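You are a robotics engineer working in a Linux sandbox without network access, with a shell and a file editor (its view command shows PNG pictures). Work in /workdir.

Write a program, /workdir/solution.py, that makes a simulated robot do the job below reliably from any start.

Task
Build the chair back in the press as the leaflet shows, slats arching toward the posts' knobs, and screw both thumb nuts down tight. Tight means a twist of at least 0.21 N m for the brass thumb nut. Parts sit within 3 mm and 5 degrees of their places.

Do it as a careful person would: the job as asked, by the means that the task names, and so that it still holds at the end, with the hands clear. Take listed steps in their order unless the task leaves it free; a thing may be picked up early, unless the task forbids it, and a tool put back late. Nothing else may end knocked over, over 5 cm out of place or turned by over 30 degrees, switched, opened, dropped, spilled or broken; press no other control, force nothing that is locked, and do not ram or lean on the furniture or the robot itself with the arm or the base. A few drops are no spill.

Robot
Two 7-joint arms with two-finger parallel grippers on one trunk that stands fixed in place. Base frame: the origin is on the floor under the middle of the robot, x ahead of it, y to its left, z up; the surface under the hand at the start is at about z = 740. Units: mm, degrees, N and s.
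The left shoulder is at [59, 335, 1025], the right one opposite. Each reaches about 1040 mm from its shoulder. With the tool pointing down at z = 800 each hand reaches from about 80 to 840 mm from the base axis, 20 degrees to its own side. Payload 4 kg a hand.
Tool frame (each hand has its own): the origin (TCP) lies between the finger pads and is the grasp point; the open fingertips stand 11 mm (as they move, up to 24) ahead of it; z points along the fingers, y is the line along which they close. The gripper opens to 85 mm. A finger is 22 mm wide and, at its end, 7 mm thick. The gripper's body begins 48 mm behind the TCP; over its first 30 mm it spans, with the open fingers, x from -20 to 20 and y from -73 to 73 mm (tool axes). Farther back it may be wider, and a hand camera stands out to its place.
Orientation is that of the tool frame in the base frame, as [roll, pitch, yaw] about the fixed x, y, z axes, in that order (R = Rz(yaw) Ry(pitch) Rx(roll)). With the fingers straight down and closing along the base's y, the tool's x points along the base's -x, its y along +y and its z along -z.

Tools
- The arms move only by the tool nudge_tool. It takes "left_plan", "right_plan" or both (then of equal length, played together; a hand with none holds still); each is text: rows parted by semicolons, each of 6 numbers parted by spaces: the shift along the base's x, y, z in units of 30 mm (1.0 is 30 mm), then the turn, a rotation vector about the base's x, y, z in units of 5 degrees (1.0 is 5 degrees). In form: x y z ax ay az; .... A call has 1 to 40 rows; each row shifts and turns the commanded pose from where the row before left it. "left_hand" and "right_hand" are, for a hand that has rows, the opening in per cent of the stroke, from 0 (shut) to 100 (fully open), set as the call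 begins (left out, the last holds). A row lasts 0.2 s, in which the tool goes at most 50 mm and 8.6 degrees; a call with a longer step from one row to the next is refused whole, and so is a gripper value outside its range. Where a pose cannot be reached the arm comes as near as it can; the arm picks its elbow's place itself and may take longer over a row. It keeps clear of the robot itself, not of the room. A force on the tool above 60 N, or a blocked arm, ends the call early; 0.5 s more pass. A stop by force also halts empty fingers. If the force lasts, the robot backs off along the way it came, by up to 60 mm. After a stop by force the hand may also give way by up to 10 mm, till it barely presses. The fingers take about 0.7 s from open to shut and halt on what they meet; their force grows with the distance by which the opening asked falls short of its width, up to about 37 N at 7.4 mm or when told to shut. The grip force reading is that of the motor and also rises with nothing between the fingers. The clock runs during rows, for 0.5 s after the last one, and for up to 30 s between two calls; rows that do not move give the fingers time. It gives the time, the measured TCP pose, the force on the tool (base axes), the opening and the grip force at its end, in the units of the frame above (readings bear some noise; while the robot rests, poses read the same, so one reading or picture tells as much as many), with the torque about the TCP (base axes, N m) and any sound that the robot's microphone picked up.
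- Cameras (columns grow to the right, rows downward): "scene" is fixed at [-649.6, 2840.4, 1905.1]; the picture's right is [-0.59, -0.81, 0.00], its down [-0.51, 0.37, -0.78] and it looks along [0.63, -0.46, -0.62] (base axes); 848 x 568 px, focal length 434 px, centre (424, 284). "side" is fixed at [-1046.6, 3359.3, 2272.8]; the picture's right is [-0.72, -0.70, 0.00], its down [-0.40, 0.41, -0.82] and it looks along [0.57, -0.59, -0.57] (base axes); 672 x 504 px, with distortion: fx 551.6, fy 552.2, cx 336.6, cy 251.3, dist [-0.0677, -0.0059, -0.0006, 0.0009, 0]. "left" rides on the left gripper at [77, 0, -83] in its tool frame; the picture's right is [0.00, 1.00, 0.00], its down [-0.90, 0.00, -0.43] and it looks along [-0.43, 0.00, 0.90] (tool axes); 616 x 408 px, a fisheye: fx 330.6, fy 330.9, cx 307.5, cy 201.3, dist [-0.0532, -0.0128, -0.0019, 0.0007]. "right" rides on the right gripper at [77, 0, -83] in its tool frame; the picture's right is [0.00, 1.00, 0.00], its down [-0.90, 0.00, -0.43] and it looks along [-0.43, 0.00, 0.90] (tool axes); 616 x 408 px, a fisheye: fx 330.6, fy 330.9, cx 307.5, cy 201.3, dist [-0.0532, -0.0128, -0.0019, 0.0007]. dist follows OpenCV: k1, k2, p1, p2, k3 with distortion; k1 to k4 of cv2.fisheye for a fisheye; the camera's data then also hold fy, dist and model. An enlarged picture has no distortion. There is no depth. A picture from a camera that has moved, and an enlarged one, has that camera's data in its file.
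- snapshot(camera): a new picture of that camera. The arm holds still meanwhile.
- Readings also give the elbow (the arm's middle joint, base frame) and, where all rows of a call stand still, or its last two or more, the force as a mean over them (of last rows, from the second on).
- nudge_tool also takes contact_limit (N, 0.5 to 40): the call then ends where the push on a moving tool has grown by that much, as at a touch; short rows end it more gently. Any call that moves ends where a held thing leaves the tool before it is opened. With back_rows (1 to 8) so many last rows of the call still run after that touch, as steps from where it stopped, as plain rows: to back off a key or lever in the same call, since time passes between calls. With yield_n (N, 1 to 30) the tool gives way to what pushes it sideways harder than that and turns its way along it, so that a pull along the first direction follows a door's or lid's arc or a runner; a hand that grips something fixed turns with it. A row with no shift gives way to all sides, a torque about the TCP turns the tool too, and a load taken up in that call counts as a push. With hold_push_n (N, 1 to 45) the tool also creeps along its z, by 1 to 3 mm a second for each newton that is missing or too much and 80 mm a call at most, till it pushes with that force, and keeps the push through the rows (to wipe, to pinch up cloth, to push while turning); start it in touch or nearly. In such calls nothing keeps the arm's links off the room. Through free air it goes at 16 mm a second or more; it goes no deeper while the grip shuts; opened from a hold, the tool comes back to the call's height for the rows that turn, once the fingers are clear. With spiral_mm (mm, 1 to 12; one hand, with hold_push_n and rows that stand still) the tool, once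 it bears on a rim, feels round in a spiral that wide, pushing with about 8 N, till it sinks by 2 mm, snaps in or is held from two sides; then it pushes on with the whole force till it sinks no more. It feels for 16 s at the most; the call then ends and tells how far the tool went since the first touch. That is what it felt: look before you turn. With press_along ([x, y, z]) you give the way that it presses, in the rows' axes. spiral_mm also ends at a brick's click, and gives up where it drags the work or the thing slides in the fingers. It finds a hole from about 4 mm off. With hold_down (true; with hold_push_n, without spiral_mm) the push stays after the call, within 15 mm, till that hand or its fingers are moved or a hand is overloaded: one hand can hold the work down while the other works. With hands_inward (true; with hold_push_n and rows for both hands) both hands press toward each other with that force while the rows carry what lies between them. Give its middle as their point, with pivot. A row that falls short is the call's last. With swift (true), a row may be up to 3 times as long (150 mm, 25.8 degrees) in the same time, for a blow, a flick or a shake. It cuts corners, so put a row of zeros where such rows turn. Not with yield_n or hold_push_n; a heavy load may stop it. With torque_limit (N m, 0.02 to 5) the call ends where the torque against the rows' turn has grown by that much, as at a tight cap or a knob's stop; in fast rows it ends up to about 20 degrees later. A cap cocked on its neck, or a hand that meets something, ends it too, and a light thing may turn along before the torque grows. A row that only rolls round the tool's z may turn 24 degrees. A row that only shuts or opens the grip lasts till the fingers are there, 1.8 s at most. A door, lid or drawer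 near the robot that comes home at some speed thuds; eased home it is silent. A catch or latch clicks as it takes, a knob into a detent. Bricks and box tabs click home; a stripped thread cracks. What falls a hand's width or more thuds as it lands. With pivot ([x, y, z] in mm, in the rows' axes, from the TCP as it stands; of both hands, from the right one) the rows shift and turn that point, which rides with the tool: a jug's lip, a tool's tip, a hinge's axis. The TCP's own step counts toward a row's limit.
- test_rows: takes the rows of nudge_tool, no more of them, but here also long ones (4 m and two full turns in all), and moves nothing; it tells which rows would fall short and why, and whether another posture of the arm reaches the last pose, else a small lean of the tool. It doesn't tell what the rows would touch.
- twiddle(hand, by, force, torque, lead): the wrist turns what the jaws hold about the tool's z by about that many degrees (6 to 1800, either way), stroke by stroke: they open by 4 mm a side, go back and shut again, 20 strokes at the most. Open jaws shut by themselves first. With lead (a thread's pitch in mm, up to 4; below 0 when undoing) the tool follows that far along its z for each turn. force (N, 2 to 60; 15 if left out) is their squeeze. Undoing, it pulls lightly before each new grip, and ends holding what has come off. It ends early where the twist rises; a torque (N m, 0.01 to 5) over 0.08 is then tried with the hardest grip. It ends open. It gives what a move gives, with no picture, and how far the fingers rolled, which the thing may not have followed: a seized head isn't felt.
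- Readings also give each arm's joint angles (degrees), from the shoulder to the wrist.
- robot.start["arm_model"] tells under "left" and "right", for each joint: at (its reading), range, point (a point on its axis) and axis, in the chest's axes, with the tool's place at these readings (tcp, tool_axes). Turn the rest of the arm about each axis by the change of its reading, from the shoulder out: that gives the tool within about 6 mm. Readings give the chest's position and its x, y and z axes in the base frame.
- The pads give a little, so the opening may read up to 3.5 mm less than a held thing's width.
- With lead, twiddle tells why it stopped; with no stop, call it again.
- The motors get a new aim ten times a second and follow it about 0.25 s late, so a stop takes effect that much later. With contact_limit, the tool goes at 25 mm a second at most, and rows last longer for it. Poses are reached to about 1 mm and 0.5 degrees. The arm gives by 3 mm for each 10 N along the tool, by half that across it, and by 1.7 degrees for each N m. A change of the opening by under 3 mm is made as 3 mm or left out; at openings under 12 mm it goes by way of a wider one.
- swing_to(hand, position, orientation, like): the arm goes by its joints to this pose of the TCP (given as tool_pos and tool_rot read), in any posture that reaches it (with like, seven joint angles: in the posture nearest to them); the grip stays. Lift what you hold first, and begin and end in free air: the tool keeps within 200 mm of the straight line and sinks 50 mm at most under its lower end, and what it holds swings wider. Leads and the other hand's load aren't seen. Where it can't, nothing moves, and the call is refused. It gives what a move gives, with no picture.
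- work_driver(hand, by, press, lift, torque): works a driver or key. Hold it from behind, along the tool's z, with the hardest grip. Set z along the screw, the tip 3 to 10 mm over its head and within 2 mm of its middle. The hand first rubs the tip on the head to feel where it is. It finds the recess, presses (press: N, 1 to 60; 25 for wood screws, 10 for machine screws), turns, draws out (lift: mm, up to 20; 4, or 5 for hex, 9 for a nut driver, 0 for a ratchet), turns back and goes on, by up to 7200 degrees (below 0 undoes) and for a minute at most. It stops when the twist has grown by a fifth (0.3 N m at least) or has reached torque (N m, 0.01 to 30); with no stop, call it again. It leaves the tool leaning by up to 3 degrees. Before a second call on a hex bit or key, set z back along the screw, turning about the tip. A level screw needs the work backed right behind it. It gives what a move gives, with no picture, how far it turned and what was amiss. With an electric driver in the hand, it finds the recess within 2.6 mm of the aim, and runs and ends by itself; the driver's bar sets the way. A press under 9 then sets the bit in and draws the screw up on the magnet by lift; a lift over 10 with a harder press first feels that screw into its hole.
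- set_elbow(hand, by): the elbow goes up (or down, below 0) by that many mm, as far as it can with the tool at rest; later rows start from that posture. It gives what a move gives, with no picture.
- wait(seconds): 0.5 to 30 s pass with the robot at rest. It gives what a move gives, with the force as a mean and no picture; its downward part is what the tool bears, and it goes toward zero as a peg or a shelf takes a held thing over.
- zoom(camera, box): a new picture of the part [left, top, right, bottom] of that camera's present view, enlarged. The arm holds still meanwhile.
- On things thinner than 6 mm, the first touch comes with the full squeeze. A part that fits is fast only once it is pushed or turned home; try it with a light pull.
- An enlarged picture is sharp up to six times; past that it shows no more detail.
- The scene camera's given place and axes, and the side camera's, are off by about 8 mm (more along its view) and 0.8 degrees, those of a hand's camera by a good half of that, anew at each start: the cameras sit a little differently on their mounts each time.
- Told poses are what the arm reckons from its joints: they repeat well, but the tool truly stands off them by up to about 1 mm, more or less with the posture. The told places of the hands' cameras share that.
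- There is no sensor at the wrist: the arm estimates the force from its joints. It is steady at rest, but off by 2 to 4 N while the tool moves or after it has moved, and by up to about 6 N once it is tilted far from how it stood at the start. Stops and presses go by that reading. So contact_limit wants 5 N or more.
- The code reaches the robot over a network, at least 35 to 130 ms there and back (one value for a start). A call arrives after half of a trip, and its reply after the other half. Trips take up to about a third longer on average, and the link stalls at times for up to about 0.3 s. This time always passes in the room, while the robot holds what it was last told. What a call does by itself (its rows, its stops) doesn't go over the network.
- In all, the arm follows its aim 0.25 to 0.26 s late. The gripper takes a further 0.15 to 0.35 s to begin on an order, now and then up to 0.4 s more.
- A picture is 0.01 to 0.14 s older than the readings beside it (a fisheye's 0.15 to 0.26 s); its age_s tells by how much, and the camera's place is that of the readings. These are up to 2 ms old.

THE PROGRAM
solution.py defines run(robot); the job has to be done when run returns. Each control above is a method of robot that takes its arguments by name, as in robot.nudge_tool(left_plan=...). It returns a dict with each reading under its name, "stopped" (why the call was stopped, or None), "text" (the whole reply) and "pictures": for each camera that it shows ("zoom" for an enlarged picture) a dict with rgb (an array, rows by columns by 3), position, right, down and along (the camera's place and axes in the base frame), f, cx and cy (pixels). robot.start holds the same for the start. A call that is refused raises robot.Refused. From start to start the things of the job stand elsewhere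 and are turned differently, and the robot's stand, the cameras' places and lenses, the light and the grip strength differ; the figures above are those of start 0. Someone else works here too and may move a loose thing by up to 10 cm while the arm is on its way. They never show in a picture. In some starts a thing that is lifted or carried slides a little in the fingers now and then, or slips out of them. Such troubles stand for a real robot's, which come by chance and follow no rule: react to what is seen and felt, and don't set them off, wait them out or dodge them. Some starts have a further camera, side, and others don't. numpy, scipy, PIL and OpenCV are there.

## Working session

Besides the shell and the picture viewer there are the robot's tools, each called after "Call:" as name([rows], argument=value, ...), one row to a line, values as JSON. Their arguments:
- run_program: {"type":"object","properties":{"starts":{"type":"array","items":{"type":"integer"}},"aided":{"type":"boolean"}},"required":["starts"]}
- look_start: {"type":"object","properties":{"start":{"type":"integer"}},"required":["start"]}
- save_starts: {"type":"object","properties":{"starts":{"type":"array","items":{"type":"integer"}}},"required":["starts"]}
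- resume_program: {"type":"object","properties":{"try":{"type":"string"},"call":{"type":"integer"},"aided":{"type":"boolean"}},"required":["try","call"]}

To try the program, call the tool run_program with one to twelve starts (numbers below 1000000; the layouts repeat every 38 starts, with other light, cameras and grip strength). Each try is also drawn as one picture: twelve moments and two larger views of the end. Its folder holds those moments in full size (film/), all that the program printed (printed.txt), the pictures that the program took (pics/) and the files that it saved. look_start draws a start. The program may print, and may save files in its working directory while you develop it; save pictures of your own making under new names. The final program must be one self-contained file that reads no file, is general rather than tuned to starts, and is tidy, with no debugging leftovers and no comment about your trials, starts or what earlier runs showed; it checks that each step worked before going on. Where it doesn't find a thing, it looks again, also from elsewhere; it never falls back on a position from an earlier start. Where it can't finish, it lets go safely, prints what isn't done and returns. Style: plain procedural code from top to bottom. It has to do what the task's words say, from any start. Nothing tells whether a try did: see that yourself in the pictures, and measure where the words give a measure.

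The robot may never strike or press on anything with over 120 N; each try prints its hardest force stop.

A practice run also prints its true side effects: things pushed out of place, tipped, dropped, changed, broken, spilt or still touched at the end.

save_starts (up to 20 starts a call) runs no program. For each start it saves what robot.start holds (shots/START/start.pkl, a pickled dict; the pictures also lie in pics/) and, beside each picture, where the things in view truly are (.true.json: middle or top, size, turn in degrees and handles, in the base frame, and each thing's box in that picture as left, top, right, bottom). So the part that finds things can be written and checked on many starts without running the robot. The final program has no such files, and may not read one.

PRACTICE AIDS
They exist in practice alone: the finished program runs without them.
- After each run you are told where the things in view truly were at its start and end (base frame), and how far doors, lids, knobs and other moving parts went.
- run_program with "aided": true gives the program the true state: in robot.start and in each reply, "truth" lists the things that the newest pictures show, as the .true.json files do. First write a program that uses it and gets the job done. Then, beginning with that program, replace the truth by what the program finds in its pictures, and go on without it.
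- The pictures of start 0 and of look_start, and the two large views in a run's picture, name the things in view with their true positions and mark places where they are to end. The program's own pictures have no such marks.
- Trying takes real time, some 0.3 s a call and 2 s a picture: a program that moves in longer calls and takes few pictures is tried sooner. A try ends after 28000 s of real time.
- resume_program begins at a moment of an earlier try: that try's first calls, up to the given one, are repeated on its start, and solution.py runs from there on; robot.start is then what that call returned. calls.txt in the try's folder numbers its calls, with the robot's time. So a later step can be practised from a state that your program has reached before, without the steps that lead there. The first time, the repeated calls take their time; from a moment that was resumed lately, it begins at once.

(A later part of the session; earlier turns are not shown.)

```bash
cd /workdir && cat src/c_fit.py src/d_look.py
```

```text
# ---------------------------------------------------------------- fitting shapes to pictures

MOUNT_ERROR = {"left": np.zeros(6), "right": np.zeros(6)}
SURE = 0.45      # how sure a fit must be to count


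def camera_of(shot, error=None):
    """The true pose of the camera that took a picture: x to the right, y down, z along its view."""
    error = MOUNT_ERROR[shot["hand"]] if error is None else error
    return shot["told"] @ frame(error[:3], error[3:])


def project(shot, points, error=None):
    local = apply(inv(camera_of(shot, error)), points)
    if shot.get("model") != "fisheye":
        return local[..., :2] / np.maximum(local[..., 2:], 1.0) * shot["f"] + (shot["cx"], shot["cy"])
    radius = np.maximum(np.hypot(local[..., 0], local[..., 1]), 1e-9)
    angle = np.minimum(np.arctan2(radius, local[..., 2]), 1.5)
    bent = angle * np.polyval(np.r_[shot["dist"][::-1], 1.0], angle ** 2)
    return local[..., :2] * (bent / radius)[..., None] * (shot["f"], shot["fy"]) + (shot["cx"], shot["cy"])


def in_picture(shot, points):
    pixels, ahead = project(shot, points), unit(apply(inv(camera_of(shot)), points))[..., 2]
    return ((pixels > 3) & (pixels < np.array(shot["size"]) - 4)).all(axis=-1) & (ahead > 0.55)


def hidden(points, eye, things):
    """Which of the points cannot be seen from the eye for the things (shape, pose) in between."""
    out = np.zeros(len(points), bool)
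    starts = points + 3.0 * unit(eye - points)
    for part, pose in things:
        back = inv(pose)
        start, end = apply(back, starts), apply(back, eye)
        for planes in part["planes"]:
            near = start @ planes[:, :3].T + planes[:, 3] + 0.05
            far = end @ planes[:, :3].T + planes[:, 3] + 0.05
            cross = near / np.where(np.abs(near - far) < 1e-9, 1e-9, near - far)
            enter = np.where(near > 0, np.where(far > 0, 2.0, cross), 0.0).max(axis=1)
            leave = np.where((near <= 0) & (far > 0), cross, 1.0).min(axis=1)
            out |= enter < leave
    return out


def behind(points, eye, balls):
    """Which of the points lie behind any of the balls (x, y, z, radius), seen from the eye."""
    ahead = unit(points - eye) @ (balls[:, :3] - eye).T
    passed = ((balls[:, :3] - eye) ** 2).sum(axis=1) - ahead ** 2 < balls[:, 3] ** 2
    return (passed & (ahead > 0) & (ahead < np.linalg.norm(points - eye, axis=1)[:, None])).any(axis=1)


def visible_edges(part, pose, shot, others):
    """Indices of the part's edge samples that should show in the picture, and how plainly each should."""
    eye = camera_of(shot)[:3, 3]
    view = unit(apply(inv(pose), eye) - part["points"])
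    one, two = (view * part["one"]).sum(axis=1), (view * part["two"]).sum(axis=1)
    outline = (one > 0) != (two > 0)
    crease = part["sharp"] & (np.minimum(one, two) > 0.12)
    index = np.flatnonzero((outline | crease) & (np.abs((view * part["along"]).sum(axis=1)) < 0.995))
    points = apply(pose, part["points"][index])
    clear = in_picture(shot, points) & ~behind(points, eye, shot["arms"])
    index = index[clear][~hidden(points[clear], eye, [(part, pose)] + list(others))]
    return index, np.select([outline[index], one[index] == two[index]], [1.0, 0.5], 0.15)


def edge_profiles(part, pose, shot, others, reach):
    """How much the picture looks like an edge at offsets (mm) across each visible edge sample."""
    index, plain = visible_edges(part, pose, shot, others)
    if len(index) < 3:
        return None
    points = apply(pose, part["points"][index])
    pixels = project(shot, points)
    along = unit(project(shot, points + 0.3 * part["along"][index] @ pose[:3, :3].T) - pixels)
    across = along[:, ::-1] * (1, -1)
    ray = points - camera_of(shot)[:3, 3]
    aside = unit(np.cross(ray, part["along"][index] @ pose[:3, :3].T))
    scale = np.abs(((project(shot, points + aside) - pixels) * across).sum(axis=1))
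    pitch = max(0.7 / np.median(scale), reach / 60)
    offsets = np.arange(-np.ceil(reach / pitch) - 4, np.ceil(reach / pitch) + 5) * pitch
    line = pixels[:, None] + across[:, None] * (offsets[None] * scale[:, None])[..., None]
    colour = 0.0
    for slide in (-1.2, -0.6, 0.0, 0.6, 1.2):
        spot = (line + along[:, None] * np.maximum(1.0, 0.5 * scale)[:, None, None] * slide).astype(np.float32)
        colour = colour + cv2.remap(shot["tone"], spot[..., 0], spot[..., 1], cv2.INTER_LINEAR,
                                    borderMode=cv2.BORDER_REPLICATE) / 5
    slope = np.linalg.norm(gaussian_filter1d(colour, 1.2, axis=1, order=1), axis=2)
    peak = (slope[:, 1:-1] > slope[:, :-2]) & (slope[:, 1:-1] >= slope[:, 2:])
    rows, columns = np.nonzero(peak)
    before, here, after = (slope[rows, columns + k] for k in range(3))
    where = offsets[columns + 1] + pitch * 0.5 * (before - after) / (before - 2 * here + after)
    strength = here ** 2 / (here ** 2 + 0.03 ** 2)
    keep = strength > 0.05
    return {"shot": shot, "local": part["points"][index], "pixels": pixels, "across": across / scale[:, None],
            "rows": rows[keep], "where": where[keep], "strength": strength[keep], "pitch": pitch, "plain": plain}


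def offsets_of(profile, pose, error=None):
    """How far (mm) each sample would move across its edge with the part at this pose."""
    moved = project(profile["shot"], apply(pose, profile["local"]), error) - profile["pixels"]
    return (moved * profile["across"]).sum(axis=1)


def pull_of(profile, offsets, width):
    """For each sample, the way to the best edge near its offset and how much that edge counts."""
    away = profile["where"] - offsets[profile["rows"]]
    weight = profile["strength"] * np.exp(-0.5 * (away / max(width, 0.8 * profile["pitch"])) ** 2)
    order = np.argsort(weight)
    way, best = np.zeros(len(offsets)), np.zeros(len(offsets))
    way[profile["rows"][order]], best[profile["rows"][order]] = away[order], weight[order]
    return way, best


def scan(profiles, slopes, steps, width):
    """The edge support at each of many small steps of the pose."""
    support = np.zeros(len(steps))
    for profile, slope in zip(profiles, slopes):
        cell = max(width, profile["pitch"]) / 2
        half = int(np.abs(profile["where"]).max(initial=1.0) / cell) + 6
        table = np.zeros((len(slope), 2 * half + 1), np.float32)
        for k in range(-4, 5):
            column = np.round(profile["where"] / cell).astype(int) + k
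            value = profile["strength"] * np.exp(-0.125 * (column - profile["where"] / cell) ** 2)
            np.maximum.at(table, (profile["rows"], column + half), value)
        some = np.arange(0, len(slope), 1 + len(slope) // 400)
        column = np.clip(np.round(slope[some] @ steps.T / cell).astype(int) + half, 0, 2 * half)
        support += table[some[:, None], column].sum(axis=0) * len(slope) / len(some)
    return support


def fit(part, pose, shots, free, others=(), scanned=3):
    """Fit a part's pose to pictures; gives the pose, how sure it is (0 to 1) and the evidence in all.

    `free` holds the ways in which the pose may be off: rows of shift and turn in base axes, each
    as long as the largest error expected. The first `scanned` of them are searched through. The
    first two are shifts, and it is sure only if the edges that fix either of them were found."""
    free = np.array(free, float)
    total = np.zeros(len(free))
    for width in (None, 0.6, 0.35, 0.2):
        reach = 2.5
        if width is None:
            corners = part["points"]
            spans = np.array([np.linalg.norm(apply(nudged(pose, way), corners) - apply(pose, corners), axis=1).max()
                              for way in free[:scanned]])
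            reach = max(reach, size(spans))
        profiles = [p for p in (edge_profiles(part, pose, shot, others, reach) for shot in shots) if p]
        if not profiles:
            return pose, 0.0, -np.inf
        slopes = [np.array([offsets_of(p, nudged(pose, 0.01 * way)) * 100 for way in free]).T for p in profiles]
        step = np.zeros(len(free))
        if width is None:
            width = max(0.5, float(spans.prod() / 1200) ** (1 / scanned))
            axes = [np.linspace(-1, 1, 2 * int(np.ceil(span / width)) + 1) for span in spans]
            steps = np.zeros((int(np.prod([len(a) for a in axes])), len(free)))
            steps[:, :scanned] = np.array(np.meshgrid(*axes)).reshape(scanned, -1).T
            support = scan(profiles, slopes, steps, width)
            step = steps[np.argmax(support * (1 - 0.03 * (steps ** 2).sum(axis=1)))]
        for _ in range(6):
            pulls = [pull_of(p, slope @ step, width) for p, slope in zip(profiles, slopes)]
            way, weight = np.hstack([w for w, _ in pulls]), np.hstack([w for _, w in pulls])
            slope = np.vstack(slopes)
            step = step + np.linalg.solve(slope.T @ (slope * weight[:, None]) + 2 * np.eye(len(free)),
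                                          slope.T @ (way * weight) - 2 * (total + step))
        pose, total = nudged(pose, step @ free), total + step
    found = np.hstack([pull_of(p, slope @ step, 0.5)[1] for p, slope in zip(profiles, slopes)])
    plain = np.hstack([p["plain"] for p in profiles])
    fixing = np.vstack(slopes)[:, :2] / np.linalg.norm(free[:2, :3], axis=1).clip(1) * np.sqrt(plain)[:, None]
    shares = np.linalg.solve(fixing.T @ fixing + 2 * np.eye(2), fixing.T @ (fixing * found[:, None]) + np.eye(2))
    return pose, float(np.linalg.eigvals(shares).real.min()), float((found - 0.35) @ plain)


def fit_near_or_far(part, pose, shots, ways, others):
    """Fit a part that is most likely close to the pose; `ways` gives the ways for a spread (mm)."""
    near, far = (fit(part, pose, shots, ways(spread), others) for spread in (4, 13))
    return far if far[1] > SURE and far[2] > near[2] + 0.1 * abs(near[2]) + 6 else near
# ---------------------------------------------------------------- taking pictures

LENS = {}      # for each hand, its camera's data and that camera's pose in the tool's frame


def arms_in_view(hand, pose):
    """Balls that cover what a hand's camera may see of the robot with the tool at the pose."""
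    balls = hand_balls(opening(hand))
    balls = balls[(balls[:, 2] > -95) & (balls[:, 0] < 50)]
    other = OTHER[hand]
    centres, radii = arm_balls(other, joints(other), opening(other), NOTHING)
    return np.vstack([np.c_[apply(pose, balls[:, :3]), balls[:, 3]], np.c_[centres[0], radii]])


def as_shot(picture, hand):
    tone = np.log(cv2.GaussianBlur(picture["rgb"].astype(np.float32), (0, 0), 0.6) + 25.0)
    return dict(picture, hand=hand, told=tool(hand) @ LENS[hand]["mount"], tone=tone, size=tone.shape[1::-1],
                tool=tool(hand), arms=arms_in_view(hand, tool(hand)))


def first_shot(hand):
    """The picture that a hand's camera took at the start, which also tells its lens and its mount."""
    picture = NOW["robot"].start["pictures"][hand]
    told = shift(*picture["position"])
    told[:3, :3] = Rotation.from_matrix(np.c_[picture["right"], picture["down"], picture["along"]]).as_matrix()
    LENS[hand] = dict(picture, hand=hand, size=picture["rgb"].shape[1::-1], mount=inv(tool(hand)) @ told)
    return as_shot(picture, hand)


def planned_shot(hand, pose=None):
    """Without its pixels, the picture that a hand's camera would take with the tool here or at the pose."""
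    pose = tool(hand) if pose is None else pose
    return dict(LENS[hand], told=pose @ LENS[hand]["mount"], arms=arms_in_view(hand, pose))


def snapshot(hand):
    return as_shot(call("snapshot", camera=hand)["pictures"][hand], hand)


def enlarge(hand, points, margin=8.0):
    """Enlarged pictures of those of the points that are in view, with a margin (mm) round them."""
    whole = planned_shot(hand)
    points = points[in_picture(whole, points)]
    if not len(points):
        return []
    pixels = project(whole, points)
    spans, middle = np.ptp(pixels, axis=0), (pixels.min(axis=0) + pixels.max(axis=0)) / 2
    if spans.max() > 300:
        side = (pixels > middle)[:, np.argmax(spans)]
        return enlarge(hand, points[side], margin) + enlarge(hand, points[~side], margin)
    nearest = np.linalg.norm(points - whole["told"][:3, 3], axis=1).min()
    half = np.clip(spans.max() / 2 + margin * whole["f"] / nearest, 45, min(whole["size"]) / 2 - 2)
    middle = np.clip(middle, half, np.array(whole["size"]) - 1 - half)
    reply = call("zoom", camera=hand, box=[int(v) for v in np.r_[middle - half, middle + half]])
    return [as_shot(reply["pictures"]["zoom"], hand)]


def in_sight(hand, part, pose, others, tool_pose=None):
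    """The points of a part's edges that a hand's camera sees with the tool here or at the given pose."""
    return apply(pose, part["points"][visible_edges(part, pose, planned_shot(hand, tool_pose), others)[0]])


def view_cost(hand, poses, points, toward, distance):
    """How poorly tool poses show the points, seen from about that distance on the side `toward`."""
    cameras = poses @ LENS[hand]["mount"]
    local = np.einsum("nji,nkj->nki", cameras[:, :3, :3], points[None] - cameras[:, None, :3, 3])
    radius = np.maximum(np.hypot(local[..., 0], local[..., 1]), 1e-6)
    off = np.degrees(np.arctan2(radius, local[..., 2])) / radius
    side, down = np.abs(local[..., 0] * off), local[..., 1] * off
    fingers = np.minimum(down - 3, np.maximum(side - 11, down - 26))
    outside = np.maximum(np.maximum(side - 44, -down - 28), np.maximum(fingers, 0)).max(axis=1)
    away = cameras[:, :3, 3] - points.mean(axis=0)
    angle = np.degrees(np.arccos(np.clip(unit(away) @ unit(toward), -1, 1)))
    farther = np.log(np.linalg.norm(away, axis=1) / distance)
    return outside + 20 * np.maximum(0, poses[:, 2, 2] + 0.25) + (angle / 16) ** 2 + (farther / 0.28) ** 2


def viewpoint(hand, points, toward, distance, blocks, others):
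    """The best posture for looking at the points, clear of the other arm in the given postures, or None."""
    here, (low, high) = joints(hand), limits(hand)
    usual = CHANCE.normal((0, 25, 0, 95, 0, 55, 0), (50, 25, 40, 30, 50, 35, 90), (2500, 7))
    angles = np.vstack([here, CHANCE.normal(here, 25, (1500, 7)), usual])
    for spread in (16, 11, 8, 5, 3, 0):
        angles = np.clip(angles, low + 2, high - 2)
        cost = view_cost(hand, chain(hand, angles)[2], points, toward, distance)
        cost += np.abs(angles - here).max(axis=1) / 60 + (np.abs(angles - here).max(axis=1) > 0.5) * 0.4
        order = np.argsort(cost)[:250]
        angles, cost = angles[order], cost[order]
        cost += np.maximum(0, 30 - room(hand, angles, 85, NOTHING, blocks, [])) / 2
        cost += np.maximum(0, 45 - apart(hand, angles, 85, NOTHING, others)) / 3
        cost += np.maximum(0, 1 - slack(hand, angles) / 20) ** 2
        best = angles[np.argsort(cost)[:30]]
        angles = np.vstack([best, CHANCE.normal(np.repeat(best, 40, axis=0), spread)])
    return best[0] if room(hand, best[0], 85, NOTHING, blocks, others)[0] > 15 else None
```

```bash
cd /workdir && cat src/i_carry.py src/k_run.py
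```

```text
# ---------------------------------------------------------------- taking a part

BUILT = {}      # name -> step, for the parts that are in their places
HELD = {}       # the plan for the part that is in a hand
PEEK = 25.0     # how far above the start of its last descent a part is held while it is measured


def still_there(name, hand, point):
    """Measure a loose part's pose anew by what a hand sees of it round a point; tells whether it is still there."""
    for each in [RIDERS[name][0], name] if name in RIDERS else [name]:
        thing, others = loaded(each), things_but(each, *riders_of(each))
        if each not in RIDERS:
            points = in_sight(hand, thing, THINGS[each], others)
            shots = enlarge(hand, points[np.linalg.norm(points - point, axis=1) < 290])
        spread = 1.5 if each in RIDERS else 6
        ways = on_table(spread, min(15, 50 * spread / span_of(each)))
        pose, sure, evidence = fit(thing, THINGS[each], shots, ways, others)
        if each == "rack" and sure < SURE - 0.07 and FALLEN:
            pose, sure, evidence = fit_shaken(THINGS[each], shots, ways, others)
        if sure < SURE - 0.07 and evidence < 25:
            forget(each)
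            RIDERS.pop(each, None)
            return False
        note(each, pose)
    return True


def end_of(name):
    """The way from a part's middle to one of its ends."""
    extent = np.ptp(part_of(name)["points"], axis=0)
    return THINGS[name][:3, np.argmax(extent)] * extent.max() / 2


def free_steps(name):
    """The shifts of a part over the table that nothing bars, those toward the open first.

    It may slide along what it touches. A part that leans on something is only drawn off that, where it can be."""
    def spare_at(points, walls):
        return np.array([room_for(points + share * steps[:, None], np.zeros(len(points)), walls)
                         for share in np.linspace(0, 1, 14)])

    pose, points = THINGS[name], apply(THINGS[name], part_of(name)["points"][::3])
    rim, along = points[points[:, 2] > TABLE + 2.5], unit(end_of(name) * (1, 1, 0) + (0.01, 0, 0))
    lengths, walls = np.repeat([15, 28, 50, 90, 140, 200, 260, 320], 26), bounds_for(name)
    steps = np.vstack([ring(1, 0), along, -along] * 8) * lengths[:, None]
    touched = np.array([room_for(rim[None], np.zeros(len(rim)), [wall])[0] < 3 for wall in walls])
    rubbed = spare_at(rim, list(itertools.compress(walls, touched)))
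    spare = spare_at(np.vstack([rim, rim * (1, 1, 0) + (0, 0, TABLE + 3)]), list(itertools.compress(walls, ~touched)))
    free = rubbed.min(axis=0) > rubbed[0, 0] - 0.3 - lengths / 100
    free &= spare.min(axis=0) > min(1, spare[0, 0] - 0.3)
    room_left = np.minimum(rubbed[-1], spare[-1]).clip(max=45)
    leans = points[:, 2].max() > TABLE + np.ptp(part_of(name)["points"], axis=0).min() + 8
    if leans and (room_left[free & (lengths < 60)] > 3).any():
        free &= lengths < 60
    remote = np.linalg.norm(pose[:2, 3] + steps[:, :2] - apply(THINGS["press"], (-190, 0, 0))[:2], axis=1)
    return steps[free][np.argsort((remote / 4 + lengths / 6 - room_left)[free])]


def drag_steps(name, goal, drop):
    """The shifts worth trying for a part: first the shortest ones after which it can be gripped."""
    steps, handy = free_steps(name), []
    lengths = np.linalg.norm(steps, axis=1).round()
    for length in sorted(set(lengths)):
        for step in steps[lengths == length][:3] if len(handy) < 4 else ():
            moved = shift(*step) @ THINGS[name]
            if lifted := plan_move(name, moved, moved, LIFT):
                handy.append((lifted["cost"] / 2 + length / 30 - 3 * bool(plan_move(name, moved, goal, drop)), step))
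    return [*(step for _, step in sorted(handy, key=lambda each: each[0])), *steps[:6]]


def plan_drag(name, goal, drop):
    """The hand, the tool's path and the shift for drawing a part away with the fingertips on its top."""
    pose, blocks, end, touches, costs = THINGS[name], blocks_but(name), end_of(name), [], []
    points = apply(pose, part_of(name)["points"])
    for share in (0, 0.6, -0.6) if size(end) > 60 else (0,):
        middle = pose[:3, 3] + share * end
        top = np.r_[middle[:2], points[np.abs((points - middle) @ unit(end)) < 26, 2].max()]
        for heading, pitch, aside in itertools.product(range(-180, 180, 15), range(0, 51, 10), (0, 5, -5)):
            touches.append(aim(top, heading, pitch) @ shift(10 * (pitch > 0), aside, -fingertip(0)))
            costs.append(pitch / 10 + 5 * abs(share) + abs(aside) / 2)
    touches = np.array(touches)
    for step in drag_steps(name, goal, drop):
        ways = [touches @ shift(z=-BACK_OFF)] + [shift(*share * step) @ touches for share in (0, 0.3, 0.6, 1)]
        spare, options = np.min([hand_room(way, 0, blocks[1:]) for way in ways], axis=0), []
        for hand in HANDS:
            reach = np.array([stretch(hand, way) for way in ways])
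            cost = costs - 2 * np.minimum(spare, 4) + facing(hand, touches) + max(0, -SIDE[hand] * pose[1, 3]) / 100
            fits = (spare > 0) & (reach.min(axis=0) > 270) & (reach.max(axis=0) < 725)
            options += [(cost[k], hand, k) for k in np.flatnonzero(fits)]
        for _, hand, k in sorted(options)[:15]:
            path = [shift(z=8) @ way[k] for way in (ways[0], ways[1], ways[-1])]
            if np.isfinite(best_track(hand, path, 0, blocks)[0]):
                return hand, path, step
    forget(name)
    raise Trouble(f"found no way to take a {kind_of(name)}")


def drag(name, goal, drop):
    """Draw a part that cannot be gripped where it lies into the open, with the fingertips pressed on its top."""
    MISSED.pop(name, None)
    hand, path, step = plan_drag(name, goal, drop)
    go(hand, path, 0, name)
    grip(hand, 0)
    move(hand, path[1:2], 80)
    move(hand, [shift(z=-12) @ AIM[hand]], 10, contact_limit=5)
    move(hand, [], rest=3, hold_push_n=8, press_along=[0, 0, -1])
    move(hand, [shift(*step) @ AIM[hand]], 20, hold_push_n=8, press_along=[0, 0, -1])
    AIM[hand] = tool(hand)
    move(hand, [shift(z=15) @ AIM[hand], shift(z=15) @ AIM[hand] @ shift(z=-BACK_OFF)], 100)
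    THINGS[name] = shift(*step) @ THINGS[name]
    forget(name)


def close_on(name, hand, path, width, wide):
    """Bring the open fingers round a part along a path and shut them; gives how the part lay off its known place."""
    before, other, eyes = THINGS[name], OTHER[hand], [(hand, path[1][:3, 3])]
    track, end = go(hand, path, wide, name), far_end(name, before, other)
    if span_of(name) > 100 and watch(other, end, CHANCE.normal((0, 0.5, 1), (0.2, 0.1, 0)), track[::2]):
        eyes.insert(0, (other, end + 100 * unit(end - before[:3, 3])))
    grip(hand, wide)
    if not all(still_there(name, *eye) for eye in eyes):
        raise Trouble(f"the {kind_of(name)} is not where it was")
    thin = apply(before, part_of(name)["points"])[:, 2].max() < TABLE + 8
    pick = shift(z=-1.5 * thin) @ THINGS[name] @ inv(before) @ path[1]
    move_exactly(hand, pick @ shift(z=-45), 50)
    blocked = move(hand, [AIM[hand] @ shift(z=45)], 25, contact_limit=10) and size(gap(tool(hand), pick)[:3]) > 2.5
    if not blocked:
        grip(hand, 0)
    if blocked or not -4 < opening(hand) - width < 2.5:
        grip(hand, wide)
        move(hand, [AIM[hand] @ shift(z=-BACK_OFF)], 100)
        forget_round(before, 200)
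        MISSED.setdefault(name, []).append(pick)
        raise Trouble(f"could not get hold of the {kind_of(name)}")
    MISSED.pop(name, None)
    return THINGS[name] @ inv(before)


def roll_over(name, hand, path, after):
    """Tip a long part over an edge, so that it comes to rest on its next face."""
    width = ROLLS[kind_of(name)].width
    offset = close_on(name, hand, path, width, width + 7)
    move(hand, [offset @ pose for pose in path[2:-1]], 15, rest=2)
    grip(hand, width + 7)
    move(hand, [offset @ path[-1]], 60)
    THINGS[name] = offset @ after
    FALLEN.add(kind_of(name))


def take(plan):
    """Pick up a part as planned."""
    name, hand, balls = plan["name"], plan["hand"], part_of(plan["name"])["balls"]
    close_on(name, hand, pick_path(plan["pick"]), plan["width"], plan["pick width"])
    LOAD[hand] = np.c_[apply(plan["held"], balls[:, :3]), balls[:, 3]]
    HELD.update(plan, origin=THINGS[name], seat=RIDERS.pop(name, None))
    TURNING.pop(name, None)
    forget(name)
    move(hand, [shift(z=LIFT) @ AIM[hand]], 80)
    keep_hold()


def holding():
    return opening(HELD["hand"]) > HELD["width"] - 4.5


def keep_hold():
    if not holding():
        raise Trouble(f"the {kind_of(HELD['name'])} slipped out of the fingers")


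# ---------------------------------------------------------------- putting a part in its place


def landmarks(step, point):
    """The edges of what has been built, round a point, by which a step's part is lined up."""
    return joined([(part_of(name), shift(*-point) @ THINGS[name])
                   for name in ["press", *BUILT] if kind_of(name) in step.marks], step.radius)


def peeks(step, hover, point):
    """Tool poses above the hover pose, those first from which the part in the hand hides least of its place."""
    hand, name = HELD["hand"], HELD["name"]
    poses = np.array([shift(*offset) @ hover for offset in [PEEK * UP, *ring(32, PEEK, sides=8)]])
    marks, blocks = landmarks(step, point), blocks_but()
    seen = [len(in_sight(hand, marks, shift(*point), things_but() + [(part_of(name), pose @ HELD["held"])], pose))
            for pose in poses] * np.r_[1.2, np.ones(8)]
    spare = np.minimum(room_for(carried(poses, LOAD[hand]), LOAD[hand][:, 3], blocks),
                       hand_room(poses, opening(hand), blocks))
    return [poses[k] for k in np.argsort(-seen) if spare[k] > min(10, spare[0] - 1)]


def bearings(step, hand, point):
    """How far the things round a point stand off their places as a hand's camera sees them, and its pictures."""
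    held = part_of(HELD["name"]), tool(HELD["hand"]) @ HELD["held"]
    marks, others = landmarks(step, point), things_but() + [held]
    own = in_sight(hand, *held, things_but())
    own = own[np.linalg.norm(own - point, axis=1) < 190]
    shots = enlarge(hand, np.vstack([in_sight(hand, marks, shift(*point), others), own]))
    ways = WAYS[[0, 1, 2, 5]] * np.array([[4], [4], [1], [0.5]])
    found, sure, evidence = fit(marks, shift(*point), shots, ways, others, scanned=2)
    if step.kind == "saddle" and hand == HELD["hand"]:      # from above, nothing marks a place along the post
        found[1, 3] = point[1]
    return found @ shift(*-point) if sure > SURE - 0.07 and evidence > 5 else np.eye(4), shots


def measure_hold(shots):
    """Fit the held part to the pictures, and note how it sits in the hand; tells whether that could be made out."""
    hand, name = HELD["hand"], HELD["name"]
    pose, (x, y, z) = tool(hand) @ HELD["held"], tool(hand)[:3, :3].T

    def ways(slide):
        spins = min(3 * slide, 100 * slide / span_of(name)) * y, 0.6 * x, 0.6 * z
        turns = [np.r_[np.cross(np.radians(spin), pose[:3, 3] - tool(hand)[:3, 3]), spin] for spin in spins]
        return [np.r_[slide * x, 0, 0, 0], np.r_[slide * z, 0, 0, 0], *turns, np.r_[0.5 * y, 0, 0, 0]]

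    found, sure, _ = fit_near_or_far(part_of(name), pose, shots, ways, things_but())
    if sure > SURE - 0.12:
        HELD["held"] = inv(tool(hand)) @ found
    return sure > SURE - 0.12


def pictures_of(name, pose, eyes):
    """Pictures of a part; `eyes` gives for each hand the point to look round and the correction of its camera."""
    shots = []
    for hand, (point, correction) in eyes.items():
        points = in_sight(hand, part_of(name), inv(correction) @ pose, things_but(name))
        shots += [dict(shot, told=correction @ shot["told"])
                  for shot in enlarge(hand, points[np.linalg.norm(points - point, axis=1) < 190], 14)]
    return shots


def sits(name, pose, goal, sideways):
    """Whether a part is down at its goal, the right way round, and no more than so far to the side."""
    step = gap(goal, alike_nearest(name, pose, goal))
    across = np.ptp(apply(goal, part_of(name)["points"])[:, :2], axis=0)
    rise = step[2] + np.radians(np.abs(step[4:2:-1]) @ across / 2)
    return -7 < rise < 5 and size(step[:2]) < sideways and size(step[3:5]) < 8 and abs(step[5]) < 20


def circling(start, end, radii, rows):
    """Poses from one to another that go round in small level ellipses on the way."""
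    return [nudged(start, gap(start, end) * k / rows) if k in (0, rows) else
            shift(*radii * ring(min(1, k / 4, (rows - k) / 4), 0, sides=6)[k % 6, :2])
            @ nudged(start, gap(start, end) * k / rows) for k in range(rows + 1)]


def sink(hand, descent, wobble, force):
    """Lower the tool; past the mouth of a hole it goes in small circles, or a tenon would stick on the chamfer."""
    top = AIM[hand]
    circles = circling(shift(z=-4) @ top, shift(z=-11) @ top, wobble, 35) if wobble else []
    move(hand, [*circles, shift(z=-descent - 2) @ top], 25, rest=1, contact_limit=force)


def line_up(step, goal, attempt):
    """Bring the held part over its goal and measure both; gives where the goal is seen, and the cameras that watch."""
    hand, other, name = HELD["hand"], OTHER[HELD["hand"]], HELD["name"]
    point = np.r_[goal[:2, 3], apply(goal, part_of(name)["points"])[:, 2].min()]
    way, width, blocks = place_path(goal @ inv(HELD["held"]), step.descent), HELD["place width"], blocks_but()
    spots = [pose for pose in peeks(step, way[0], point)
             if np.isfinite(best_track(hand, [pose] + way, width, blocks)[0])]
    peek = spots[attempt % len(spots)] if spots else way[0]
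    if attempt and can_follow(hand, [peek] + way, width, blocks):
        move(hand, [peek], 80, rest=1)
        track = joints(hand)[None]
    else:
        track = go(hand, [peek] + way, width, name)
    keep_hold()
    if step.after_audit and (attempt or NOW.pop("heard", None)):
        audit(other)
    end = far_end(name, goal, other)
    own = unit((camera_of(planned_shot(hand))[:3, 3] - end) * (1, SIDE[other], 0))
    sides = sorted(ring(1, 0.75)[8:14], key=lambda side: abs(own @ side) + abs(side.sum() - 0.75) / 3)
    watched = (span_of(name) > 25 or attempt) and any(watch(other, end, side, track[::2])
                                                      for side in np.roll(sides, -attempt, 0)[::2])
    offset, shots = bearings(step, hand, point)
    eyes = {hand: (point, np.eye(4))}
    if watched:
        theirs, more = bearings(step, other, end)
        eyes[other] = end, offset @ inv(theirs)
        shots += [dict(shot, told=eyes[other][1] @ shot["told"]) for shot in more]
    return measure_hold(shots), offset, eyes


def slide_on(goal, eyes):
    """Work the bar onto both rods and down them; tells whether it got there, or else brings it up again.

    While one end is caught on a rod's tip the bar tips in the fingers; it is then levelled and tried anew. A bar
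    that is held leaning goes only a little way on, and slides down by itself when it is let go."""
    hand, ways = HELD["hand"], WAYS[[2, 3, 0, 1, 5]] * np.array([[3], [4], [2], [1.5], [0.5]])
    level = shift(z=-3) @ AIM[hand] @ HELD["held"]
    for reach in (2.5, 3.5, 4.5):
        for depth, radii, rows, force in ((15, (reach, 1.3), 56, 30), (37, 0.8, 36, 22)):
            move(hand, circling(AIM[hand], shift(z=-depth) @ AIM[hand], radii, rows), 25, rest=2, contact_limit=force)
            pose = tool(hand) @ HELD["held"]
            found = fit(PARTS["bar"], pose, pictures_of("bar", pose, eyes), ways, things_but(), scanned=2)[0]
            HELD["held"] = inv(tool(hand)) @ nudged(pose, gap(pose, found) * (0, 0, 1, 1, 0, 0))
            rise = apply(found, [(x, 0, 0) for x in RODS])[:, 2].max() - goal[2, 3]
            if not holding() or rise < (39 if abs(goal[2, 2]) < 0.997 else 14):
                return True
            if rise > 39:
                break
        move(hand, circling(AIM[hand], level @ inv(HELD["held"]), 0.8, 36), 25, rest=1)
    return False


def goes_in(step, goal, eyes, attempt):
    """Lower the held part from above its goal; tells whether it came down there."""
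    hand, name = HELD["hand"], HELD["name"]
    if step.kind == "bar":
        return slide_on(goal, eyes)
    sink(hand, step.descent, step.wobble, 9 + 2 * attempt)
    if not holding():
        return True
    measure_hold(pictures_of(name, tool(hand) @ HELD["held"], eyes))
    return sits(name, tool(hand) @ HELD["held"], goal, 6)


def put(step):
    """Lower the held part into its place, lined up by what the cameras see, and let go of it there."""
    hand, name, goal = HELD["hand"], HELD["name"], HELD["goal"]
    for attempt in range(5):
        measured, offset, eyes = line_up(step, goal, attempt)
        if measured or attempt > 1:
            hover = shift(z=step.descent) @ offset @ goal @ inv(HELD["held"])
            move_exactly(hand, hover, span_of(name))
            if goes_in(step, offset @ goal, eyes, attempt):
                break
            move(hand, [shift(z=hover[2, 3] + PEEK - AIM[hand][2, 3]) @ AIM[hand]], 50, rest=1)
    else:
        raise Trouble(f"the {kind_of(name)} would not go into its place")
    let_go(HELD["place width"])
    LAST_SEEN[name] = goal = alike_nearest(name, THINGS["press"] @ step.place, goal)
    pose = look_for(name, offset @ goal, pictures_of(name, offset @ goal, eyes))
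    if pose is not None and sits(name, pose, offset @ goal, 4):
        THINGS[name], BUILT[name] = goal, step
    else:
        FALLEN.add(step.kind)


def let_go(width):
    hand = HELD["hand"]
    grip(hand, width)
    LOAD[hand] = NOTHING
    HELD.clear()
    move(hand, [AIM[hand] @ shift(z=-BACK_OFF)], 100, rest=1)


def on_press(name, pose):
    """Whether a part at this pose is in the way of what is built on the press."""
    x, y, z = apply(inv(THINGS["press"]) @ pose, part_of(name)["points"]).T
    return ((np.abs(x) < 32) & (np.abs(y) < 270) & (z > 45)).any()


def way_down(goal):
    """The tool's path for laying the held part down at a pose; its last few millimetres are left to the touch."""
    return place_path(shift(z=8) @ goal @ inv(HELD["held"]), LIFT - 8)


def set_down(goal, width):
    """Lay the held part down at a pose on the table, or stand it where it stood."""
    hand, name = HELD["hand"], HELD["name"]
    go(hand, way_down(goal), width, name)
    keep_hold()
    move_exactly(hand, shift(z=20) @ goal @ inv(HELD["held"]), span_of(name))
    sink(hand, 22, 1.5 * (goal[2, 3] > TABLE + 50), 6)
    THINGS[name] = goal
    let_go(width)


def put_back():
    """Put the held part back where it was, or else anywhere on the table."""
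    hand, name, width, origin, seat = (HELD[key] for key in ("hand", "name", "pick width", "origin", "seat"))
    keep_hold()
    if can_follow(hand, [shift(z=LIFT) @ AIM[hand]], width, blocks_but()):
        move(hand, [shift(z=LIFT) @ AIM[hand]], 80)
    goals = [origin] * (not on_press(name, origin)) + [goal for way in ways_of(name) for goal in stopovers(name, way)]
    for goal in goals:
        if best_track(hand, way_down(goal), width, blocks_but())[1] is not None:
            set_down(goal, width)
            if seat and goal is origin:
                RIDERS[name] = seat
            return
    raise Trouble(f"found no place to lay a {kind_of(name)} down")


def free_hand():
    """After a mishap, put the held part down, or note where it fell."""
    hand, name = HELD["hand"], HELD["name"]
    try:
        put_back()
    except Trouble:
        if holding():
            move(hand, [shift(z=TABLE - AIM[hand][2, 3]) @ AIM[hand]], 25, contact_limit=6)
        pose = tool(hand) @ HELD["held"]
        if size(gap(pose, HELD["origin"])[:3]) > LIFT + 5:
            LAST_SEEN[name] = pose
        FALLEN.add(kind_of(name))
        let_go(HELD["pick width"])


def audit(hand):
    """Look over the chair's parts that have been placed; one that is not seen in its place counts as astray."""
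    names = [name for name in BUILT if kind_of(name) in ("post", "rung", "slat", "saddle")]
    points = apply(THINGS["press"], box(-15, 15, -200, 180, 30, 200))
    for toward in ((-1, 0.25 * SIDE[hand], 0.7), (-1, -0.3 * SIDE[hand], 1.2)):
        if names and look_at(hand, points, toward, 400):
            poses = [look_for(name, THINGS[name], close_up(hand, name, THINGS[name])) for name in names]
            names = [name for name, pose in zip(names, poses) if pose is None or not sits(name, pose, THINGS[name], 6)]
    for name in names:
        FALLEN.add(BUILT.pop(name).kind)
        forget(name)
    if names:
        raise Trouble(f"a {kind_of(names[0])} is not in its place")


def make_room(name):
    """Lay a loose part aside that is in the way of the fingers at the named one; tells whether there was one."""
    def distance(other, pose):
        blocks = [(pose @ place, half) for place, half in part_of(other)["blocks"]]
        return room_for(points[None], np.zeros(len(points)), blocks)[0]

    points = apply(THINGS[name], part_of(name)["points"][::3])
    others = [other for other in loose() if other != name and kind_of(other) in UPSET and other not in RIDERS]
    for apart_by, other in sorted((distance(other, THINGS[other]), other) for other in others):
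        way = min(ways_of(other), key=lambda way: upset(other, way, THINGS[other]))
        for pose in stopovers(other, way) if apart_by < 25 else ():
            if distance(other, pose) > 45 and (plan := plan_move(other, THINGS[other], pose, LIFT)):
                take(plan)
                set_down(plan["goal"], plan["place width"])
                MISSED.pop(name, None)
                forget(name)
                return True
    return False


def part_at(step):
    return next((name for name, each in BUILT.items() if each is step), None)


def loose(kind=None):
    return [name for name in NAMES if name not in BUILT and kind in (None, kind_of(name))]


def take_stock(step):
    """Count as built what sits in a place as high as the step's; if that stays empty, all above has to come off."""
    for each in STEPS:
        place, rise = THINGS["press"] @ each.place, (each.place - step.place)[2, 3]
        for name in loose(each.kind):
            if abs(rise) < 1 and not part_at(each) and sits(name, THINGS[name], place, 5):
                THINGS[name], BUILT[name] = alike_nearest(name, place, THINGS[name]), each
    if not part_at(step):
        higher = [name for name, each in BUILT.items() if (each.place - step.place)[2, 3] > 1]
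        if any(TURNING[name]["sunk"] > 0.5 for name in higher if name in TURNING):
            raise Trouble(f"a {step.kind} is out of its place under the nuts")
        for name in higher:
            del BUILT[name]


def goal_of(step, name):
    """The pose to which a part is brought; the bar leans if the arms are too short to hold it level over the rods."""
    goal = shift(z=step.fall) @ THINGS["press"] @ step.place
    for lean in (0, 6, 9, 12, 14) if step.kind == "bar" else ():
        leaning = nudged(goal, np.array([-lean / 10, 0, 0, 0, -lean, 0]))
        if choose_grasp(name, leaning, leaning, step.descent + PEEK, part_of(name)["grasps"]):
            return leaning
    return goal


def install(step):
    """Put a part in a step's place, or else move one that is in the way, or that cannot be taken there as it lies."""
    astray = sorted((name for name in loose() if on_press(name, THINGS[name])), key=lambda name: THINGS[name][2, 3])
    names = astray[-1:] or loose(step.kind)
    own = next(each for each in [step] + STEPS if each.kind == kind_of(names[0]) and not part_at(each))
    goal, drop = goal_of(own, names[0]), own.descent + PEEK
    lying = [name for name in names if THINGS[name][2, 3] < TABLE + 40 and name not in RIDERS]
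    for name in lying:
        if name in MISSED and make_room(name):
            return
        if len(MISSED.get(name, ())) > 1:
            return drag(name, goal, drop)
    if own is step:
        plans = [choose_grasp(name, THINGS[name], goal, drop, part_of(name)["grasps"]) for name in names]
        plans = [plan for plan in plans if plan] or [plan_move(name, THINGS[name], goal, drop) for name in names]
        if any(plans):
            take(min(filter(None, plans), key=lambda plan: plan["cost"]))
            return put(step)
    name = min(names, key=lambda name: round(upset(name, THINGS[name], goal) / 45) + CHANCE.random())
    if roll := plan_roll(name, THINGS[name], goal, drop):
        roll_over(name, *roll)
    elif plan := plan_stopover(name, goal, drop):
        take(plan)
        set_down(plan["goal"], plan["place width"])
    elif not make_room(name):
        if name not in lying:
            raise Trouble(f"found no way to take a {own.kind} to its place")
        drag(name, goal, drop)
# ---------------------------------------------------------------- the job

# A step: its title in the leaflet, the kind of part and its place on the press; the last descent into that place and
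# the radius of the circles on the way in; the kinds of things that the part is lined up by, and within what radius;
# how far it falls when let go; whether what has been built is looked over first.
Step = namedtuple("Step", "title kind place descent wobble marks radius fall after_audit", defaults=(0, False))
LOWER, CHAIR = shift(0, -7, 42) @ turn(z=-90), ("press", "post", "rung", "slat")
STEPS = [
    Step("the lower post", "post", LOWER, 33, 0, CHAIR, 150),
    *(Step("the rungs", "rung", LOWER @ shift(x, 0, 69), 20, 1.5, ("post",), 45) for x in RUNG_HOLES[::-1]),
    *(Step("the slats", "slat", LOWER @ shift(x, 0, 69), 20, 1.5, ("post",), 45) for x in SLAT_SLOTS[::-1]),
    Step("the upper post", "post", LOWER @ shift(z=138) @ turn(x=180), 21, 0, CHAIR, 150, after_audit=True),
    *(Step("the saddles", "saddle", shift(0, y, 194) @ turn(z=90), 18, 0, CHAIR[1:], 70) for y in CRADLES[::-1]),
    Step("the bar", "bar", shift(z=216) @ turn(z=90), 48, 0.8, ("press",), 260, after_audit=True),
    *(Step("the washers", "washer", shift(0, y, 227.5), 18, 0.7, ("press",), 18, fall=10.5) for y in RODS[::-1]),
    *(Step("the thumb nuts", "nut", shift(0, y, NUT_START), 18, 0.7, ("press",), 18) for y in RODS[::-1])]


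def build():
    """Go through the leaflet's steps in their order; what is done already is passed over."""
    if "leaflet" not in THINGS:
        find_press()
    for step in STEPS:
        for _ in range(9):
            if not part_at(step):
                search()
                if step.after_audit:
                    audit("left")
                take_stock(step)
            if not part_at(step):
                install(step)
        if not part_at(step):
            raise Trouble(f"the {step.kind} did not stay in its place")
        if step.kind == "nut":
            screw(part_at(step), tighten=False)
    for step in (STEPS[-1], STEPS[-2], STEPS[-1]):
        screw(part_at(step), tighten=True)
    audit("left")


def trouble_with(action, *arguments):
    """Carry out an action; gives what went wrong with it, or None."""
    try:
        action(*arguments)
    except Exception as trouble:
        return str(trouble) or repr(trouble)
    return None


def run(robot):
    NOW.update(robot.start, robot=robot)
    mishaps = []
    while trouble := trouble_with(build):
        print(f"Setback with {len(BUILT)} of {len(STEPS)} parts in place: {trouble}.")
        mishaps.append((len(BUILT), trouble))
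        if HELD:
            trouble_with(free_hand)
        if len(mishaps) == 20 or mishaps.count(mishaps[-1]) == 4:
            left = dict.fromkeys(step.title for step in STEPS if not part_at(step))
            print(f"Not done: {', '.join([*left, 'tightening the nuts'])} ({trouble}).")
            break
    else:
        print("The chair back is in the press and both thumb nuts are tight.")
    if "press" in THINGS:
        for hand in HANDS:
            trouble_with(park, hand)
```

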